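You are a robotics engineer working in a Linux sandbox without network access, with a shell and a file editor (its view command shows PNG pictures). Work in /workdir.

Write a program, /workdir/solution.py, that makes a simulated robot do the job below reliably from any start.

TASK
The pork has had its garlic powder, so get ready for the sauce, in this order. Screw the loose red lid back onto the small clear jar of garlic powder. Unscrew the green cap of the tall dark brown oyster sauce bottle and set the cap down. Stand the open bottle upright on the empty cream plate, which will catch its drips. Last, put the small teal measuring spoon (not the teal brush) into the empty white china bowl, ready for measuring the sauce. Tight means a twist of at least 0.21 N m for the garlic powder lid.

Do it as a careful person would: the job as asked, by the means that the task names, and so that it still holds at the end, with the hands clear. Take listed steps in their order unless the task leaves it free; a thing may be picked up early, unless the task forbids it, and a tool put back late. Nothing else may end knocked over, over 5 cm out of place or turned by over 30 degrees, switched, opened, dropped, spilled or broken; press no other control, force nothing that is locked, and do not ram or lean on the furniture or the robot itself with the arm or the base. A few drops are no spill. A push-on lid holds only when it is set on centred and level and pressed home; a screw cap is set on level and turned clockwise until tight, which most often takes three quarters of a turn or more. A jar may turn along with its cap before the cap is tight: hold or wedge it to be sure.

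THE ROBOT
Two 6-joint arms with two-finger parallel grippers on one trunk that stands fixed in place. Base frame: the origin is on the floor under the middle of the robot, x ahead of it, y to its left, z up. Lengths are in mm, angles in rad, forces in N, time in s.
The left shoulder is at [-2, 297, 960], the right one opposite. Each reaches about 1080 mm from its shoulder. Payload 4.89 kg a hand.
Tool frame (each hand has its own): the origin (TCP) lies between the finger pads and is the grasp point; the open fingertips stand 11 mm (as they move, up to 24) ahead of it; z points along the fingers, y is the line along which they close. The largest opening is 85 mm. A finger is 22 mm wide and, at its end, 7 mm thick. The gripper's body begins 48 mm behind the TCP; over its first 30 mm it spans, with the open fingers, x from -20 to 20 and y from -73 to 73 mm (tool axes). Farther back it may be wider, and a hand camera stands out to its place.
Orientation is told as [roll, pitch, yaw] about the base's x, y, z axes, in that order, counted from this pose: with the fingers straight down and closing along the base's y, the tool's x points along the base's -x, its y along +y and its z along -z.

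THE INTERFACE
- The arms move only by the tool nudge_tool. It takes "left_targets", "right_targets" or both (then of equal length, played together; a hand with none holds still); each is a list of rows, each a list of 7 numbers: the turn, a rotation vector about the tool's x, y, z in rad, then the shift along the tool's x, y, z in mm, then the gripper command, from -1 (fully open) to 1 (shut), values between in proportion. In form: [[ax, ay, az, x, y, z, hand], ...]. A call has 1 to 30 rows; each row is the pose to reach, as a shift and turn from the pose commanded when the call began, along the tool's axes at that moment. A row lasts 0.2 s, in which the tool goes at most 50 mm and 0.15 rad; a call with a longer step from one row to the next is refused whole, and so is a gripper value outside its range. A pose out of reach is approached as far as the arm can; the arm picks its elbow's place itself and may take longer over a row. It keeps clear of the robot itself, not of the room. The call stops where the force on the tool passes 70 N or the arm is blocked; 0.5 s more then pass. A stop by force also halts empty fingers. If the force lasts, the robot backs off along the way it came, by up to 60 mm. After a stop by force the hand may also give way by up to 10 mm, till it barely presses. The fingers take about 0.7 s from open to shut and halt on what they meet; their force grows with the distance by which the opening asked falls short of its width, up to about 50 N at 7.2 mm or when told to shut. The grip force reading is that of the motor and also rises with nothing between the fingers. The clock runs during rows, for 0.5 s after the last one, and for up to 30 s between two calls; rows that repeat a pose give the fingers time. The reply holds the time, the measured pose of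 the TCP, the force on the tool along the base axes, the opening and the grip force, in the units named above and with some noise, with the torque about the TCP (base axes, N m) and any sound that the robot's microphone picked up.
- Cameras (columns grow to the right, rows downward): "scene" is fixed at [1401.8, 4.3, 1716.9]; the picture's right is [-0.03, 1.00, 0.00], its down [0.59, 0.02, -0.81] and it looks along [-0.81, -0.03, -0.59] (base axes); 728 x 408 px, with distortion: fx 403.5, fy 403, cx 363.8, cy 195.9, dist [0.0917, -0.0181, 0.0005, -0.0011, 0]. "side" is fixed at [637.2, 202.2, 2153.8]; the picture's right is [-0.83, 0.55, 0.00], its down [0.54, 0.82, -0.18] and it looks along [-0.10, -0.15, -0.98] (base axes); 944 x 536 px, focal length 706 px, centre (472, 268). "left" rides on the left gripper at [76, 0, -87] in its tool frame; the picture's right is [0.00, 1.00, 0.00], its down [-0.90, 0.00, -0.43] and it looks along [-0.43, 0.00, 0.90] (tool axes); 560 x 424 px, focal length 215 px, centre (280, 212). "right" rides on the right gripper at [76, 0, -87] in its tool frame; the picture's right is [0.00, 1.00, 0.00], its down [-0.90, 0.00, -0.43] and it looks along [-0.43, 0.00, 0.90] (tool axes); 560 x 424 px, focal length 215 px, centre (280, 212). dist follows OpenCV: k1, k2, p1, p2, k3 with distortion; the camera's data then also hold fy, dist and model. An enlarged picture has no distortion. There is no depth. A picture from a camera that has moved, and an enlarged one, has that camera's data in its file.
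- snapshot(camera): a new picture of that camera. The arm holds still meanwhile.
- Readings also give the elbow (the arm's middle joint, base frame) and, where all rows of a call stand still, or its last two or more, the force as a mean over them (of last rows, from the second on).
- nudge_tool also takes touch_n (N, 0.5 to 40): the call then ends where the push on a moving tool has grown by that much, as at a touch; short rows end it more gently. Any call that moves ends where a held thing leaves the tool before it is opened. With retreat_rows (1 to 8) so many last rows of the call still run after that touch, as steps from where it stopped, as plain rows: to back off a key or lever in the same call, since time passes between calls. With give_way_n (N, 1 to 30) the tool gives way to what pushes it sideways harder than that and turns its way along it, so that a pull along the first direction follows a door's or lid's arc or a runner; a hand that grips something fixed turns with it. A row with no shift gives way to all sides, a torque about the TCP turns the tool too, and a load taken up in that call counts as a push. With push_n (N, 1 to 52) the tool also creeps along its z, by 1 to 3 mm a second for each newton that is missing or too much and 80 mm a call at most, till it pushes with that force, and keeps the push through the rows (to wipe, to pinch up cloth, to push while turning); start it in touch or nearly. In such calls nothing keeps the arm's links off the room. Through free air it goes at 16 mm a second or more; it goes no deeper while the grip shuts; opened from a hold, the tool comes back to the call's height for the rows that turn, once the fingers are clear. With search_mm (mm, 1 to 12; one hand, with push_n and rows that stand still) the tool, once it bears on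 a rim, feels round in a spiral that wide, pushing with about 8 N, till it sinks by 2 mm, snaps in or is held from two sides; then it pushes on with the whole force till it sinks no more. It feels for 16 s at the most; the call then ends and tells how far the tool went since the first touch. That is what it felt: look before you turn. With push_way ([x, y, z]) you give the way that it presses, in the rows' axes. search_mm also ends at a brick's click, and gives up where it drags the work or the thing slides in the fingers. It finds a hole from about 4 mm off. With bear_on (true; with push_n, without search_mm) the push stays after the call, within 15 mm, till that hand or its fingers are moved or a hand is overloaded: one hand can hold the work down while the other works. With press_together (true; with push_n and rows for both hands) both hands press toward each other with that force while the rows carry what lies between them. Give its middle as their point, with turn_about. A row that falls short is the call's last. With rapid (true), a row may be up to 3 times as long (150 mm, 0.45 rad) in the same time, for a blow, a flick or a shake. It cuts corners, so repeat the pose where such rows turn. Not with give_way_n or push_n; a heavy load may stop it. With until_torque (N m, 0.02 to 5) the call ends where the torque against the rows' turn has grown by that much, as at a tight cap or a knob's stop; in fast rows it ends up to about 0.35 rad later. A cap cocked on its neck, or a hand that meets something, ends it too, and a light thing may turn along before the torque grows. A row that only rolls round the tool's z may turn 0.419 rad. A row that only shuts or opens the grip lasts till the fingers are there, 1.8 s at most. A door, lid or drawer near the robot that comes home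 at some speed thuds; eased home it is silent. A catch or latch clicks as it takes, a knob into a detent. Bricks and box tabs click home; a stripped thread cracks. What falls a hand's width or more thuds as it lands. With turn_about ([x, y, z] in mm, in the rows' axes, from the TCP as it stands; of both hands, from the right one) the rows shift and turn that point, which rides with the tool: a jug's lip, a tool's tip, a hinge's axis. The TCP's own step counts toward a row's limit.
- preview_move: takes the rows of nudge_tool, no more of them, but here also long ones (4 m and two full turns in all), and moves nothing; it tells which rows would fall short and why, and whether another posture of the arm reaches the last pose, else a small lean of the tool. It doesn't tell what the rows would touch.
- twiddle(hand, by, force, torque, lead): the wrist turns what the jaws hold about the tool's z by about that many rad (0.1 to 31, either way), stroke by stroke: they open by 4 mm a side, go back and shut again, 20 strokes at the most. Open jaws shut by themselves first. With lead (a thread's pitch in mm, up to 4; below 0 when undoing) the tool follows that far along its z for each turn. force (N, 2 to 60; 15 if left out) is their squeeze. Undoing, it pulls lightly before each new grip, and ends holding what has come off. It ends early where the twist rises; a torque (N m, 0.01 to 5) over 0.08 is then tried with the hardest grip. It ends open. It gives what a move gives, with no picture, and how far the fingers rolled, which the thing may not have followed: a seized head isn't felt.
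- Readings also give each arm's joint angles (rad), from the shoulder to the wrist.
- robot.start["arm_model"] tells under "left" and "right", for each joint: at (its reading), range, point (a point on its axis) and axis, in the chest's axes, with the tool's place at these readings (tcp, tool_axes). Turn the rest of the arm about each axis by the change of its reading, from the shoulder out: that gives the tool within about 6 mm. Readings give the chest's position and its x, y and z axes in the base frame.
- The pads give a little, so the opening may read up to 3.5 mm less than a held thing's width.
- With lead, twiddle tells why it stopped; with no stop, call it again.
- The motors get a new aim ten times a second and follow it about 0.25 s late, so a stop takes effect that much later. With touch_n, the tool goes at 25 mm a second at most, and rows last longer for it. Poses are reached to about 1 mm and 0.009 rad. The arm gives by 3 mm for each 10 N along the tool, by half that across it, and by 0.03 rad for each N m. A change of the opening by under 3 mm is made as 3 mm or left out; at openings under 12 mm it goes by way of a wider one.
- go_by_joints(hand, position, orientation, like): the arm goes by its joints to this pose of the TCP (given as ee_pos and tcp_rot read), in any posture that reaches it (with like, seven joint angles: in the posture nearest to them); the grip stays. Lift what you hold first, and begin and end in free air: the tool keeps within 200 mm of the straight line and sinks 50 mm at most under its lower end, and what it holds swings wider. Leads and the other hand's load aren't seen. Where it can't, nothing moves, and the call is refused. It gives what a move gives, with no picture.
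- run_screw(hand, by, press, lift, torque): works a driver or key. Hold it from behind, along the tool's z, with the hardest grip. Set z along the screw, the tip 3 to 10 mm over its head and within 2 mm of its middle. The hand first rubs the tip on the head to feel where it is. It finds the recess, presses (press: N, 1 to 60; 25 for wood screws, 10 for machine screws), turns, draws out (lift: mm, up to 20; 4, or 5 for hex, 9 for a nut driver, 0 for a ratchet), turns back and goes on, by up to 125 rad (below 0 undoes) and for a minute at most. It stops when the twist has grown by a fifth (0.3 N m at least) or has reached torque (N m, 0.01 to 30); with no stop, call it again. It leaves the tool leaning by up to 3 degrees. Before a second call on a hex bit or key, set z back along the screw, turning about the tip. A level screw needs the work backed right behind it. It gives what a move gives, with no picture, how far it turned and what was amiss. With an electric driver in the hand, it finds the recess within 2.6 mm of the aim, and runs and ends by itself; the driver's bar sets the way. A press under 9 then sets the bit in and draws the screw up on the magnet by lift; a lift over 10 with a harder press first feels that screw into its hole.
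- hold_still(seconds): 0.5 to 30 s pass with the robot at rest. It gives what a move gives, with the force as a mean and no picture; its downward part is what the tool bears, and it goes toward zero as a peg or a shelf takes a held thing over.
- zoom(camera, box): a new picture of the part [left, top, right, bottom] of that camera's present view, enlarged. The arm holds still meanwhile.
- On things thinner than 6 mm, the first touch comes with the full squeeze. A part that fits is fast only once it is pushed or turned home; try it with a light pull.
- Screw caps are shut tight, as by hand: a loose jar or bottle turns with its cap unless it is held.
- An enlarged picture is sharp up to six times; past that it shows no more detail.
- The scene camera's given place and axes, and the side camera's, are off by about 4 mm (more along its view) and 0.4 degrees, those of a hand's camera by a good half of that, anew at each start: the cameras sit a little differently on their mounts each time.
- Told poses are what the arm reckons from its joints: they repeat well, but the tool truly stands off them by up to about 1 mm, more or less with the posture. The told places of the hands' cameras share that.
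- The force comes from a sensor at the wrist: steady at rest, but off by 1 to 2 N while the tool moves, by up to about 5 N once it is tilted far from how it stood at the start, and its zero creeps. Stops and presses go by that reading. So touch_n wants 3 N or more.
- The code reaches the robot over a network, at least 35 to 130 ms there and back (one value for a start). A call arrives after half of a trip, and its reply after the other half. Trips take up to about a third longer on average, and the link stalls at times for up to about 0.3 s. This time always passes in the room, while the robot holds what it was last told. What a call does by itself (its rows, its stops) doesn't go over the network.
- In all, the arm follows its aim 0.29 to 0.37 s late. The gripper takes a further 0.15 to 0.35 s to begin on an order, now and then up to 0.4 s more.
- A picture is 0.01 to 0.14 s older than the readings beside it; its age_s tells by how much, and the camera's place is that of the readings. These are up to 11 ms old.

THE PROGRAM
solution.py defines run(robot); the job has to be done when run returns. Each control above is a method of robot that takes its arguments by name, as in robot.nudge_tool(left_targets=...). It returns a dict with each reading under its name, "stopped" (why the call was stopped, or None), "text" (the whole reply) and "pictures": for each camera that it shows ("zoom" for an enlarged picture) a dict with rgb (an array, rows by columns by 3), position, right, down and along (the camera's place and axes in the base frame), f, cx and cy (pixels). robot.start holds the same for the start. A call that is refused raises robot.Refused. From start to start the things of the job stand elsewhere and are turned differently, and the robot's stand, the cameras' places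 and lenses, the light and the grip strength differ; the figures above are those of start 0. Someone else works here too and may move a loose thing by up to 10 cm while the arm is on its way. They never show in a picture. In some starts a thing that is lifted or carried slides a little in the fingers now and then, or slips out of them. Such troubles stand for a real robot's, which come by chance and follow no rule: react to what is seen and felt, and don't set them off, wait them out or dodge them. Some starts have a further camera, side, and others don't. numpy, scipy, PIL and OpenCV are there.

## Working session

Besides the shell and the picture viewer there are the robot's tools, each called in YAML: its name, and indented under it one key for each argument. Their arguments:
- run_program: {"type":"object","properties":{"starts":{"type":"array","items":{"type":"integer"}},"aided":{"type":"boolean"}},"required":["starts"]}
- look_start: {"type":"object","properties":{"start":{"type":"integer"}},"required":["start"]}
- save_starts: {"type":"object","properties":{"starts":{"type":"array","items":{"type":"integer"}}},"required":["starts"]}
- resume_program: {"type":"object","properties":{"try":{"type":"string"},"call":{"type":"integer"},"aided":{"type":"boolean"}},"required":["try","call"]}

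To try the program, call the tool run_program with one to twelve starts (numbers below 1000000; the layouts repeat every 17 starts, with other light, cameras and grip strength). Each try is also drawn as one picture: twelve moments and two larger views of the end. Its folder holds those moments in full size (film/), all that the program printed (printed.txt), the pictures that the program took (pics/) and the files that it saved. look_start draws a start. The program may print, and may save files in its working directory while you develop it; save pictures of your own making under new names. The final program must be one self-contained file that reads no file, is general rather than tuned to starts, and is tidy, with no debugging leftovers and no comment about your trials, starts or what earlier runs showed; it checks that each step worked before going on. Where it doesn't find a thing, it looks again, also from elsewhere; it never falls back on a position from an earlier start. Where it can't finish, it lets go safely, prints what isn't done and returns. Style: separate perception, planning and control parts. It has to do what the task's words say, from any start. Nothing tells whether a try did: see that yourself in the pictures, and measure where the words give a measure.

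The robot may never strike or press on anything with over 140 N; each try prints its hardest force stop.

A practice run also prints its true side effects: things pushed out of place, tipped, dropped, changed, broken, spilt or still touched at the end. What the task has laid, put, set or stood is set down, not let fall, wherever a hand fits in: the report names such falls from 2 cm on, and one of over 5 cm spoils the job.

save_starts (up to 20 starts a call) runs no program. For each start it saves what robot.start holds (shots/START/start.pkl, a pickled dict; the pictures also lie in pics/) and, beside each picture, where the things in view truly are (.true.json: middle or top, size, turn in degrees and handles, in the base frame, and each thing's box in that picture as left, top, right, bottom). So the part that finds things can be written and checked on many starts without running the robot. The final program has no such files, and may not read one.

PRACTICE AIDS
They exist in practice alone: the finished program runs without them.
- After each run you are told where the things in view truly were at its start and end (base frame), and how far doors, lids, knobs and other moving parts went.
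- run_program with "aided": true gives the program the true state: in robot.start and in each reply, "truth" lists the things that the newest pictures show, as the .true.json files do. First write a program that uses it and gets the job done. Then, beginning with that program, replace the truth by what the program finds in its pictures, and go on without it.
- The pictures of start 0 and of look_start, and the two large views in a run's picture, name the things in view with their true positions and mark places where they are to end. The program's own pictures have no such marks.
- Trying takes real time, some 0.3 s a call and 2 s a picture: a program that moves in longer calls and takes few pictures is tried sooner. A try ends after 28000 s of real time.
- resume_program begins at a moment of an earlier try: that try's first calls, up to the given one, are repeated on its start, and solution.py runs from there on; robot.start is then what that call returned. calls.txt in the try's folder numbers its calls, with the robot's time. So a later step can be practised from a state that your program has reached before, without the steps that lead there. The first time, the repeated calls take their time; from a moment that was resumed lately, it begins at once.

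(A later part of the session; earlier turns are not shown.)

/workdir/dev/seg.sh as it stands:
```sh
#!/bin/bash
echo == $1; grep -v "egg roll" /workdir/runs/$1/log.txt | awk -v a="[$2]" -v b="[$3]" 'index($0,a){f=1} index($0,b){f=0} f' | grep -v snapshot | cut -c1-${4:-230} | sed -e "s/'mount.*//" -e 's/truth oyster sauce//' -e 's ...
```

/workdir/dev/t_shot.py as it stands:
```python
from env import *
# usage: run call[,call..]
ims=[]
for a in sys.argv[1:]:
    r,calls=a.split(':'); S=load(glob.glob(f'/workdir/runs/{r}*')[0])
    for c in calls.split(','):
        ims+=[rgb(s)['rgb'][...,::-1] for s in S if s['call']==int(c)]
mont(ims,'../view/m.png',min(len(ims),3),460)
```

run_program:
  starts: [233,250,267,227,244,229,246,239,237,254,225,228]

```text
start 233: the program ran to its end; ended at 240 s after 145 calls; force stops 0; side effects: none; picture: runs/035_start233/film.png
truly, at the start (base frame, mm): garlic powder jar middle [435.0, -65.0, 970.0], turned 105.0 degrees; oyster sauce bottle middle [468.0, 50.0, 1061.0], turned 34.0 degrees; flowered plate middle [700.0, 230.0, 926.0], turned 90.0 degrees; teal measuring spoon middle [763.0, -263.0, 917.0], turned -75.0 degrees; white bowl middle [775.0, 10.0, 957.0], turned 90.0 degrees; oyster sauce cap middle [468.0, 50.0, 1204.0], turned 34.0 degrees
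truly, at the end (base frame, mm): garlic powder jar middle [436.0, -64.0, 970.0], turned 103.0 degrees; oyster sauce bottle middle [694.0, 234.0, 1066.0], turned 34.0 degrees; flowered plate middle [700.0, 230.0, 926.0], turned 90.0 degrees; teal measuring spoon middle [758.0, 12.0, 951.0], turned -10.0 degrees; white bowl middle [775.0, 10.0, 957.0], turned 90.0 degrees; garlic powder lid middle [436.0, -64.0, 1021.0], turned -58.0 degrees; frosted glass bowl middle [574.0, -330.0, 992.0], turned 90.0 degrees; oyster sauce cap middle [609.0, -7.0, 921.0], turned -79.0 degrees; cutting board middle [516.0, -322.0, 922.0], turned 99.0 degrees
truly, parts that move: kitchen scale tare button slides from 0 (shut) to 2 (open) mm: -0 at the start, -0 to -0 on the way, -0 at the end
calls 145 t 239.9

start 250: the program ran to its end; ended at 233 s after 139 calls; force stops 0; side effects: none; picture: runs/035_start250/film.png
truly, at the start (base frame, mm): garlic powder jar middle [435.0, -65.0, 970.0], turned 105.0 degrees; oyster sauce bottle middle [468.0, 50.0, 1061.0], turned 34.0 degrees; flowered plate middle [700.0, 230.0, 926.0], turned 90.0 degrees; teal measuring spoon middle [763.0, -263.0, 917.0], turned -75.0 degrees; white bowl middle [775.0, 10.0, 957.0], turned 90.0 degrees; oyster sauce cap middle [468.0, 50.0, 1204.0], turned 34.0 degrees
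truly, at the end (base frame, mm): garlic powder jar middle [435.0, -65.0, 970.0], turned 104.0 degrees; oyster sauce bottle middle [696.0, 232.0, 1066.0], turned 34.0 degrees; flowered plate middle [700.0, 230.0, 926.0], turned 90.0 degrees; teal measuring spoon middle [764.0, 22.0, 952.0], turned -52.0 degrees; white bowl middle [775.0, 10.0, 957.0], turned 90.0 degrees; garlic powder lid middle [435.0, -65.0, 1021.0], turned -58.0 degrees; frosted glass bowl middle [574.0, -330.0, 992.0], turned 90.0 degrees; oyster sauce cap middle [610.0, -10.0, 921.0], turned -80.0 degrees; cutting board middle [516.0, -322.0, 922.0], turned 98.0 degrees
calls 139 t 233.0

start 267: the program ran to its end; ended at 238 s after 143 calls; force stops 0; side effects: none; picture: runs/035_start267/film.png
truly, at the start (base frame, mm): garlic powder jar middle [435.0, -65.0, 970.0], turned 105.0 degrees; oyster sauce bottle middle [468.0, 50.0, 1061.0], turned 34.0 degrees; flowered plate middle [700.0, 230.0, 926.0], turned 90.0 degrees; teal measuring spoon middle [763.0, -263.0, 917.0], turned -75.0 degrees; white bowl middle [775.0, 10.0, 957.0], turned 90.0 degrees; oyster sauce cap middle [468.0, 50.0, 1204.0], turned 34.0 degrees; frosted glass bowl middle [574.0, -330.0, 992.0], turned 90.0 degrees
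truly, at the end (base frame, mm): garlic powder jar middle [436.0, -65.0, 970.0], turned 104.0 degrees; oyster sauce bottle middle [695.0, 231.0, 1066.0], turned 33.0 degrees; flowered plate middle [700.0, 230.0, 926.0], turned 90.0 degrees; teal measuring spoon middle [764.0, 23.0, 952.0], turned -61.0 degrees; white bowl middle [775.0, 10.0, 957.0], turned 90.0 degrees; garlic powder lid middle [436.0, -65.0, 1021.0], turned -52.0 degrees; frosted glass bowl middle [574.0, -330.0, 992.0], turned 90.0 degrees; oyster sauce cap middle [612.0, -11.0, 921.0], turned -79.0 degrees; cutting board middle [516.0, -322.0, 922.0], turned 98.0 degrees
truly, parts that move: kitchen scale tare button slides from 0 (shut) to 2 (open) mm: -0 at the start, -0 to -0 on the way, -0 at the end
calls 143 t 238.2

start 227: the program ran to its end; ended at 255 s after 145 calls; force stops 0; side effects: none; picture: runs/035_start227/film.png
truly, at the start (base frame, mm): garlic powder jar middle [456.0, 60.0, 970.0], turned -146.0 degrees; oyster sauce bottle middle [570.0, 90.0, 1061.0], turned 90.0 degrees; flowered plate middle [750.0, 230.0, 926.0], turned 90.0 degrees; teal measuring spoon middle [809.0, -294.0, 917.0], turned -93.0 degrees; white bowl middle [825.0, 10.0, 957.0], turned 90.0 degrees; oyster sauce cap middle [570.0, 90.0, 1204.0], turned 90.0 degrees
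truly, at the end (base frame, mm): garlic powder jar middle [458.0, 60.0, 970.0], turned -149.0 degrees; oyster sauce bottle middle [758.0, 230.0, 1066.0], turned 90.0 degrees; flowered plate middle [750.0, 230.0, 926.0], turned 90.0 degrees; teal measuring spoon middle [808.0, 9.0, 952.0], turned -2.0 degrees; white bowl middle [825.0, 10.0, 957.0], turned 90.0 degrees; garlic powder lid middle [458.0, 60.0, 1021.0], turned -117.0 degrees; frosted glass bowl middle [624.0, -330.0, 992.0], turned 90.0 degrees; oyster sauce cap middle [664.0, -10.0, 921.0], turned -22.0 degrees; cutting board middle [566.0, -322.0, 922.0], turned 99.0 degrees
truly, parts that move: kitchen scale tare button slides from 0 (shut) to 2 (open) mm: -0 at the start, -0 to -0 on the way, -0 at the end
calls 145 t 255.4

start 244: the program ran to its end; ended at 248 s after 145 calls; force stops 0; side effects: none; picture: runs/035_start244/film.png
truly, at the start (base frame, mm): garlic powder jar middle [456.0, 60.0, 970.0], turned -146.0 degrees; oyster sauce bottle middle [570.0, 90.0, 1061.0], turned 90.0 degrees; flowered plate middle [750.0, 230.0, 926.0], turned 90.0 degrees; teal measuring spoon middle [809.0, -294.0, 917.0], turned -93.0 degrees; white bowl middle [825.0, 10.0, 957.0], turned 90.0 degrees; oyster sauce cap middle [570.0, 90.0, 1204.0], turned 90.0 degrees
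truly, at the end (base frame, mm): garlic powder jar middle [458.0, 61.0, 970.0], turned -149.0 degrees; oyster sauce bottle middle [744.0, 230.0, 1066.0], turned 89.0 degrees; flowered plate middle [750.0, 230.0, 926.0], turned 90.0 degrees; teal measuring spoon middle [807.0, 10.0, 952.0], turned -2.0 degrees; white bowl middle [824.0, 10.0, 957.0], turned 90.0 degrees; garlic powder lid middle [458.0, 61.0, 1021.0], turned -117.0 degrees; frosted glass bowl middle [624.0, -330.0, 992.0], turned 90.0 degrees; oyster sauce cap middle [658.0, -6.0, 921.0], turned -22.0 degrees; cutting board middle [566.0, -322.0, 922.0], turned 99.0 degrees
truly, parts that move: kitchen scale tare button slides from 0 (shut) to 2 (open) mm: -0 at the start, -0 to -0 on the way, -0 at the end
calls 145 t 248.0

start 229: the program ran to its end; ended at 320 s after 187 calls; force stops 0; side effects: none; picture: runs/035_start229/film.png
truly, at the start (base frame, mm): garlic powder jar middle [540.0, -65.0, 970.0], turned 131.0 degrees; oyster sauce bottle middle [496.0, 53.0, 1061.0], turned 82.0 degrees; flowered plate middle [750.0, 180.0, 926.0], turned 90.0 degrees; teal measuring spoon middle [809.0, -388.0, 917.0], turned -105.0 degrees; white bowl middle [825.0, -40.0, 957.0], turned 90.0 degrees; oyster sauce cap middle [496.0, 53.0, 1204.0], turned 82.0 degrees
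truly, at the end (base frame, mm): garlic powder jar middle [543.0, -65.0, 970.0], turned 132.0 degrees; oyster sauce bottle middle [756.0, 179.0, 1066.0], turned 82.0 degrees; flowered plate middle [750.0, 180.0, 926.0], turned 90.0 degrees; teal measuring spoon middle [808.0, -39.0, 952.0], turned -8.0 degrees; white bowl middle [825.0, -40.0, 957.0], turned 90.0 degrees; garlic powder lid middle [543.0, -65.0, 1021.0], turned 163.0 degrees; oyster sauce cap middle [659.0, -58.0, 921.0], turned 67.0 degrees; frosted glass bowl middle [624.0, -380.0, 992.0], turned 90.0 degrees
truly, parts that move: kitchen scale tare button slides from 0 (shut) to 2 (open) mm: -0 at the start, -0 to -0 on the way, -0 at the end
!! [101] the cap is no longer where it was
!! [106] the cap is no longer where it was
!! [127] what the left hand held has slipped out
calls 187 t 320.0

start 246: the program ran to its end; ended at 240 s after 135 calls; force stops 0; side effects: none; picture: runs/035_start246/film.png
truly, at the start (base frame, mm): garlic powder jar middle [540.0, -65.0, 970.0], turned 131.0 degrees; oyster sauce bottle middle [496.0, 53.0, 1061.0], turned 82.0 degrees; flowered plate middle [750.0, 180.0, 926.0], turned 90.0 degrees; teal measuring spoon middle [809.0, -388.0, 917.0], turned -105.0 degrees; white bowl middle [825.0, -40.0, 957.0], turned 90.0 degrees; oyster sauce cap middle [496.0, 53.0, 1204.0], turned 82.0 degrees
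truly, at the end (base frame, mm): garlic powder jar middle [541.0, -63.0, 970.0], turned 128.0 degrees; oyster sauce bottle middle [765.0, 176.0, 1066.0], turned 82.0 degrees; flowered plate middle [750.0, 180.0, 926.0], turned 90.0 degrees; teal measuring spoon middle [807.0, -37.0, 952.0], turned -7.0 degrees; white bowl middle [824.0, -40.0, 957.0], turned 90.0 degrees; garlic powder lid middle [541.0, -63.0, 1021.0], turned 153.0 degrees; oyster sauce cap middle [659.0, -55.0, 921.0], turned -13.0 degrees; frosted glass bowl middle [624.0, -380.0, 992.0], turned 90.0 degrees
calls 135 t 239.8

start 239: the program ran to its end; ended at 236 s after 138 calls; force stops 0; side effects: none; picture: runs/035_start239/film.png
truly, at the start (base frame, mm): garlic powder jar middle [435.0, -115.0, 970.0], turned 105.0 degrees; oyster sauce bottle middle [432.0, 15.0, 1061.0], turned 94.0 degrees; flowered plate middle [700.0, 180.0, 926.0], turned 90.0 degrees; teal measuring spoon middle [788.0, -178.0, 917.0], turned 3.0 degrees; white bowl middle [775.0, -40.0, 957.0], turned 90.0 degrees; oyster sauce cap middle [432.0, 15.0, 1204.0], turned 94.0 degrees
truly, at the end (base frame, mm): garlic powder jar middle [437.0, -114.0, 970.0], turned 105.0 degrees; oyster sauce bottle middle [696.0, 186.0, 1066.0], turned 95.0 degrees; flowered plate middle [700.0, 180.0, 926.0], turned 90.0 degrees; teal measuring spoon middle [779.0, -41.0, 951.0], turned 13.0 degrees; white bowl middle [775.0, -40.0, 957.0], turned 90.0 degrees; garlic powder lid middle [437.0, -114.0, 1021.0], turned -64.0 degrees; oyster sauce cap middle [613.0, -58.0, 921.0], turned -23.0 degrees; frosted glass bowl middle [574.0, -380.0, 992.0], turned 90.0 degrees
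truly, parts that move: kitchen scale tare button slides from 0 (shut) to 2 (open) mm: -0 at the start, -0 to -0 on the way, -0 at the end
calls 138 t 236.3

start 237: the program ran to its end; ended at 276 s after 170 calls; force stops 0; side effects: none; picture: runs/035_start237/film.png
truly, at the start (base frame, mm): garlic powder jar middle [445.0, 9.0, 970.0], turned 136.0 degrees; oyster sauce bottle middle [570.0, 90.0, 1061.0], turned 90.0 degrees; flowered plate middle [750.0, 230.0, 926.0], turned 90.0 degrees; teal measuring spoon middle [805.0, -301.0, 917.0], turned 82.0 degrees; white bowl middle [825.0, 10.0, 957.0], turned 90.0 degrees; oyster sauce cap middle [570.0, 90.0, 1204.0], turned 90.0 degrees
truly, at the end (base frame, mm): garlic powder jar middle [445.0, 10.0, 970.0], turned 135.0 degrees; oyster sauce bottle middle [750.0, 231.0, 1066.0], turned 90.0 degrees; flowered plate middle [750.0, 230.0, 926.0], turned 90.0 degrees; teal measuring spoon middle [812.0, 7.0, 951.0], turned -166.0 degrees; white bowl middle [825.0, 11.0, 957.0], turned 90.0 degrees; garlic powder lid middle [445.0, 10.0, 1021.0], turned -90.0 degrees; frosted glass bowl middle [624.0, -330.0, 992.0], turned 90.0 degrees; oyster sauce cap middle [660.0, -11.0, 921.0], turned -22.0 degrees; cutting board middle [566.0, -322.0, 922.0], turned 99.0 degrees
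!! [137] the fingers missed the spoon
calls 170 t 275.7

start 254: the program ran to its end; ended at 243 s after 141 calls; force stops 0; side effects: none; picture: runs/035_start254/film.png
truly, at the start (base frame, mm): garlic powder jar middle [445.0, 9.0, 970.0], turned 136.0 degrees; oyster sauce bottle middle [570.0, 90.0, 1061.0], turned 90.0 degrees; flowered plate middle [750.0, 230.0, 926.0], turned 90.0 degrees; teal measuring spoon middle [805.0, -301.0, 917.0], turned 82.0 degrees; white bowl middle [825.0, 10.0, 957.0], turned 90.0 degrees; oyster sauce cap middle [570.0, 90.0, 1204.0], turned 90.0 degrees
truly, at the end (base frame, mm): garlic powder jar middle [447.0, 10.0, 970.0], turned 137.0 degrees; oyster sauce bottle middle [750.0, 230.0, 1066.0], turned 90.0 degrees; flowered plate middle [750.0, 230.0, 926.0], turned 90.0 degrees; teal measuring spoon middle [813.0, 8.0, 952.0], turned -163.0 degrees; white bowl middle [825.0, 10.0, 957.0], turned 90.0 degrees; garlic powder lid middle [447.0, 10.0, 1021.0], turned -87.0 degrees; frosted glass bowl middle [624.0, -330.0, 992.0], turned 90.0 degrees; oyster sauce cap middle [663.0, -8.0, 921.0], turned -22.0 degrees; cutting board middle [566.0, -322.0, 922.0], turned 98.0 degrees
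calls 141 t 242.7

start 225: the program ran to its end; ended at 304 s after 168 calls; force stops 0; side effects: none; picture: runs/035_start225/film.png
truly, at the start (base frame, mm): garlic powder jar middle [441.0, -76.0, 970.0], turned 75.0 degrees; oyster sauce bottle middle [467.0, 47.0, 1061.0], turned 155.0 degrees; flowered plate middle [700.0, 180.0, 926.0], turned 90.0 degrees; teal measuring spoon middle [817.0, -381.0, 917.0], turned -84.0 degrees; white bowl middle [775.0, -40.0, 957.0], turned 90.0 degrees; oyster sauce cap middle [467.0, 47.0, 1204.0], turned 155.0 degrees
truly, at the end (base frame, mm): garlic powder jar middle [442.0, -74.0, 970.0], turned 73.0 degrees; oyster sauce bottle middle [694.0, 182.0, 1066.0], turned 153.0 degrees; flowered plate middle [702.0, 181.0, 926.0], turned 89.0 degrees; teal measuring spoon middle [777.0, -35.0, 952.0], turned -107.0 degrees; white bowl middle [775.0, -40.0, 957.0], turned 90.0 degrees; garlic powder lid middle [442.0, -74.0, 1021.0], turned -50.0 degrees; oyster sauce cap middle [612.0, -58.0, 921.0], turned 38.0 degrees; frosted glass bowl middle [574.0, -380.0, 992.0], turned 90.0 degrees
!! [102] what the left hand held has slipped out
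calls 168 t 304.2

start 228: the program ran to its end; ended at 252 s after 144 calls; force stops 0; side effects: none; picture: runs/035_start228/film.png
truly, at the start (base frame, mm): garlic powder jar middle [494.0, -41.0, 970.0], turned -134.0 degrees; oyster sauce bottle middle [618.0, 68.0, 1061.0], turned 139.0 degrees; flowered plate middle [800.0, 180.0, 926.0], turned 90.0 degrees; teal measuring spoon middle [925.0, -284.0, 917.0], turned 96.0 degrees; white bowl middle [875.0, -40.0, 957.0], turned 90.0 degrees; oyster sauce cap middle [618.0, 68.0, 1204.0], turned 139.0 degrees
truly, at the end (base frame, mm): garlic powder jar middle [495.0, -40.0, 970.0], turned -134.0 degrees; oyster sauce bottle middle [802.0, 179.0, 1066.0], turned 139.0 degrees; flowered plate middle [800.0, 180.0, 926.0], turned 90.0 degrees; teal measuring spoon middle [874.0, -40.0, 947.0], turned 167.0 degrees; white bowl middle [875.0, -39.0, 957.0], turned 90.0 degrees; garlic powder lid middle [495.0, -40.0, 1021.0], turned -103.0 degrees; oyster sauce cap middle [716.0, -63.0, 921.0], turned 27.0 degrees; frosted glass bowl middle [674.0, -380.0, 992.0], turned 90.0 degrees
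truly, parts that move: kitchen scale tare button slides from 0 (shut) to 2 (open) mm: -0 at the start, -0 to -0 on the way, -0 at the end
calls 144 t 251.9
```

```bash
cd /workdir && dev/seg.sh 035_start229 95 112 190; dev/seg.sh 035_start237 129 138 190; dev/seg.sh 035_start225 98 112 190; cd dev; python3 t_spgap.py 035; python3 t_shot.py 035_start229:101,106 035_start237:133
```

```text
== 035_start229
  [95] t172.4 r n12 p[660.5 -56.5 959.8] r[0.002 -0.003 -0.838] F[-0.2 -0.6 0.1] T[0.09 -0.04 0.02] g40.8/54.3   
  [96] t173.3 r n1 p[658.2 -57.2 960.1] r[0.002 -0.002 -0.838] F[0.5 -0.7 0.2] T[0.11 0.06 0.01] g40.8/53.8   
  [97] t176.2 r n13 p[658.0 -57.4 935.9] r[0.002 -0.002 -0.838] F[0.8 0.0 1.4] T[0.02 0.05 0.01] g40.8/54.2 {'touch_n': 4.0} row 11 : touch 
  [98] t177.5 r n1 p[658.0 -57.4 936.0] r[0.002 -0.002 -0.838] F[0.3 0.0 0.7] T[0.01 0.04 0.01] g58.4/0.0   
  [99] t178.9 r n3 p[658.3 -57.1 985.6] r[0.002 -0.003 -0.838] F[-0.5 -0.6 -1.1] T[0.09 -0.08 0.0] g58.4/0.0   
## set_down [658.02 -57.36]
  [100] t180.5 r n1 p[658.3 -57.1 985.6] r[0.002 -0.003 -0.838] F[-0.3 -0.9 -0.9] T[0.14 -0.05 0.0] g85.2/0.1   
  [101] zoom right measure cap
## measure ('cap', None, 'sup', 0.76, 'truth', None, 
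!! SETBACK the cap is no longer where it was
  [102] t182.2 r n1 p[658.3 -57.1 985.7] r[0.002 -0.003 -0.838] F[-0.4 -0.6 -0.9] T[0.09 -0.07 0.01] g64.3/0.2   
  [103] t184.8 r n9 p[657.9 -57.4 1029.9] r[0.0 -0.002 0.362] F[0.7 -0.3 -1.0] T[0.04 0.11 0.01] g64.3/0.1   
  [104] zoom right measure cap
## measure ('cap', ([664.89, -53.7 , 901.47,   0.  ,   0.  ,   0.  ]), 'sup', 0.81, 'truth', None, 
  [105] t186.6 r n4 p[664.2 -53.5 970.4] r[0.002 0.0 0.859] F[0.4 -0.9 0.3] T[0.14 0.06 0.01] g64.3/0.1   
  [106] zoom right measure cap
## measure ('cap', ([658.47, -56.37, 914.  ,   0.  ,   0.  ,   0.  ]), 'sup', 1.19, 'truth', None, 
!! SETBACK the cap is no longer where it was
  [107] t188.3 r n4 p[663.9 -53.8 1020.9] r[0.002 -0.002 0.859] F[0.1 -0.9 -0.6] T[0.13 0.03 0.0] g64.3/0.1   
  [108] t191.1 r n10 p[657.9 -56.3 1029.9] r[-0.001 0.0 -0.434] F[0.0 -0.4 -0.4] T[0.08 0.0 0.01] g64.3/0.1   
  [109] zoom right measure cap
## measure ('cap', ([659.56, -56.77, 914.  ,   0.  ,   0.  ,   0.  ]), 'sup', 0.71, 'truth', None, 
  [110] t196.1 r n20 p[659.0 -57.0 985.5] r[-0.005 -0.005 2.323] F[0.0 -0.5 -0.1] T[0.07 0.0 0.01] g64.3/0.0   
  [111] t197.1 r n1 p[658.6 -56.9 982.6] r[-0.004 0.002 2.457] F[-0.1 -1.6 -0.2] T[0.24 -0.01 0.01] g64.3/0.0   
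== 035_start237
## watch {'pork bowl': [625.0, -325.0], 'bottle': [745.0, 232.0], 'plate': [751.0, 230.0], 'bowl': [823.0, 9.0], 'jar': [447.0, 11.0], 'cap': [661.0, -11.0]}
  [130] zoom right watch 
## locate (([ 452.91, -122.17,  914.  ,    0.  ,    0.  ,    3.28]), None, ([ 555.91, -100.17]))
## spoon_grasp (([ 429.15, -125.57,  939.  ,   -0.  ,    0.  ,    0.14]), (0.0), (32.0), 14.756952824815965)
  [131] t214.7 r n1 p[445.8 -123.0 1110.0] r[0.009 -0.253 0.374] F[-0.3 0.0 0.0] T[0.01 -0.07 0.04] g31.6/0.1   
  [132] t216.2 r n4 p[429.3 -125.1 1014.6] r[0.0 -0.005 0.143] F[-0.2 -0.6 0.7] T[0.1 -0.03 0.01] g31.6/0.0   
  [133] zoom right spoon_grasp 
  [134] t217.4 r n2 p[429.6 -124.9 969.2] r[0.0 -0.002 0.143] F[0.0 0.0 0.3] T[0.01 -0.01 0.02] g31.6/0.0   
  [135] t219.5 r n14 p[429.8 -124.7 953.5] r[0.0 -0.003 0.143] F[0.4 -0.3 1.1] T[0.04 0.03 0.01] g31.6/0.7 {'touch_n': 4.0} row 8 : touch 
  [136] t220.5 r n1 p[429.8 -124.8 953.6] r[0.0 -0.003 0.143] F[-0.3 0.0 0.8] T[-0.01 -0.05 0.02] g31.6/0.3   
  [137] t222.2 r n1 p[429.6 -124.8 954.6] r[0.0 -0.002 0.145] F[-0.4 -1.1 3.3] T[-0.01 0.05 0.01] g0.0/35.7   
!! SETBACK the fingers missed the spoon
== 035_start225
  [98] t179.1 l n2 p[525.5 80.6 1143.4] r[-0.006 -1.126 -0.391] F[0.9 1.2 -17.0] T[-0.09 -0.21 -0.32] g67.1/54.5   
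  [99] t180.3 l n2 p[553.8 97.7 1143.4] r[-0.006 -1.126 -0.391] F[1.3 0.7 -17.3] T[-0.1 -0.2 -0.32] g67.1/53.7   
  [100] t181.5 l n2 p[582.3 114.4 1143.1] r[-0.006 -1.126 -0.391] F[1.0 0.7 -16.9] T[-0.07 -0.19 -0.29] g66.7/52.7   
  [101] t182.8 l n2 p[610.8 131.5 1144.9] r[-0.009 -1.126 -0.389] F[3.0 -0.2 -17.3] T[-0.07 0.36 -0.43] g61.2/19.1   
  [102] t183.6 l n2 p[608.7 131.9 1150.1] r[0.0 -1.138 -0.396] F[0.8 0.5 -9.8] T[-0.15 -0.37 -0.33] g51.1/59.9  row 1 : the held thing left the tool 
!! SETBACK what the left hand held has slipped out
  [103] t186.4 r n10 p[622.6 -329.0 1287.5] r[0.009 -0.297 0.006] F[-0.3 0.3 -0.1] T[-0.05 -0.02 -0.03] g85.0/0.1   
  [104] t187.4 r n1 p[620.1 -330.2 1290.5] r[0.005 -0.297 0.005] F[-0.1 0.5 -0.1] T[-0.08 0.0 -0.05] g85.0/0.1   
  [105] t189.8 l n8 p[609.4 131.8 1245.4] r[0.0 -1.14 -0.396] F[1.2 1.2 -17.4] T[-0.18 -0.43 -0.33] g50.3/54.8   
  [106] t191.8 l n6 p[554.2 97.6 1245.8] r[-0.002 -1.138 -0.396] F[1.5 1.3 -17.0] T[-0.17 -0.37 -0.38] g50.3/54.7   
  [107] t198.6 l n30 p[553.8 98.1 1157.9] r[0.0 -1.14 -0.396] F[1.0 0.6 -16.7] T[-0.13 -0.37 -0.27] g50.3/54.8 {'touch_n': 5.0}  
  [108] t200.6 l n7 p[554.2 97.1 1145.9] r[0.005 -1.138 -0.401] F[2.2 1.2 -14.6] T[-0.08 -0.37 -0.35] g50.3/54.9 {'touch_n': 5.0} row 7 : touch 
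  [109] t201.5 l n1 p[553.8 97.9 1145.9] r[-0.002 -1.14 -0.394] F[3.3 -0.2 -6.6] T[-0.13 -0.31 -0.29] g50.3/54.5   
  [110] t204.4 l n1 p[553.4 98.4 1146.0] r[-0.003 -1.138 -0.393] F[1.5 1.0 -2.7] T[-0.1 -0.22 -0.34] g85.0/0.0   
  [111] t206.5 l n6 p[457.3 138.1 1191.4] r[-0.003 -1.139 -0.393] F[1.6 1.4 -3.4] T[-0.15 -0.26 -0.39] g85.0/0.0   
035_start239 1 -22 0.0 -0.15 0.32 6 12.5 ok
035_start225 4 -22 0.0 0.0 -0.16 2 12.5 ok
035_start227 6 -15 -0.15 0.6 -0.08 5 11.5 ok
035_start244 6 -15 -0.15 0.6 -0.08 4 11.6 ok
035_start228 7 -10 0.0 0.0 -0.08 0 12.9 ok
035_start229 8 -15 -0.15 0.6 -0.08 4 11.6 ok
035_start246 8 -15 -0.15 0.6 -0.08 5 11.5 ok
035_start233 12 -10 0.0 0.6 -0.32 9 11.2 ok
035_start250 12 -15 0.0 0.45 -0.32 9 11.5 ok
035_start267 12 -15 0.0 0.45 -0.32 8 11.5 ok
035_start237 16 24 0.0 0.0 0.0 14 0.0 the fingers missed the spoon
035_start237 16 24 -0.15 -0.6 -0.0 6 16.3 ok
035_start254 16 24 -0.15 -0.6 0.0 5 16.0 ok
```

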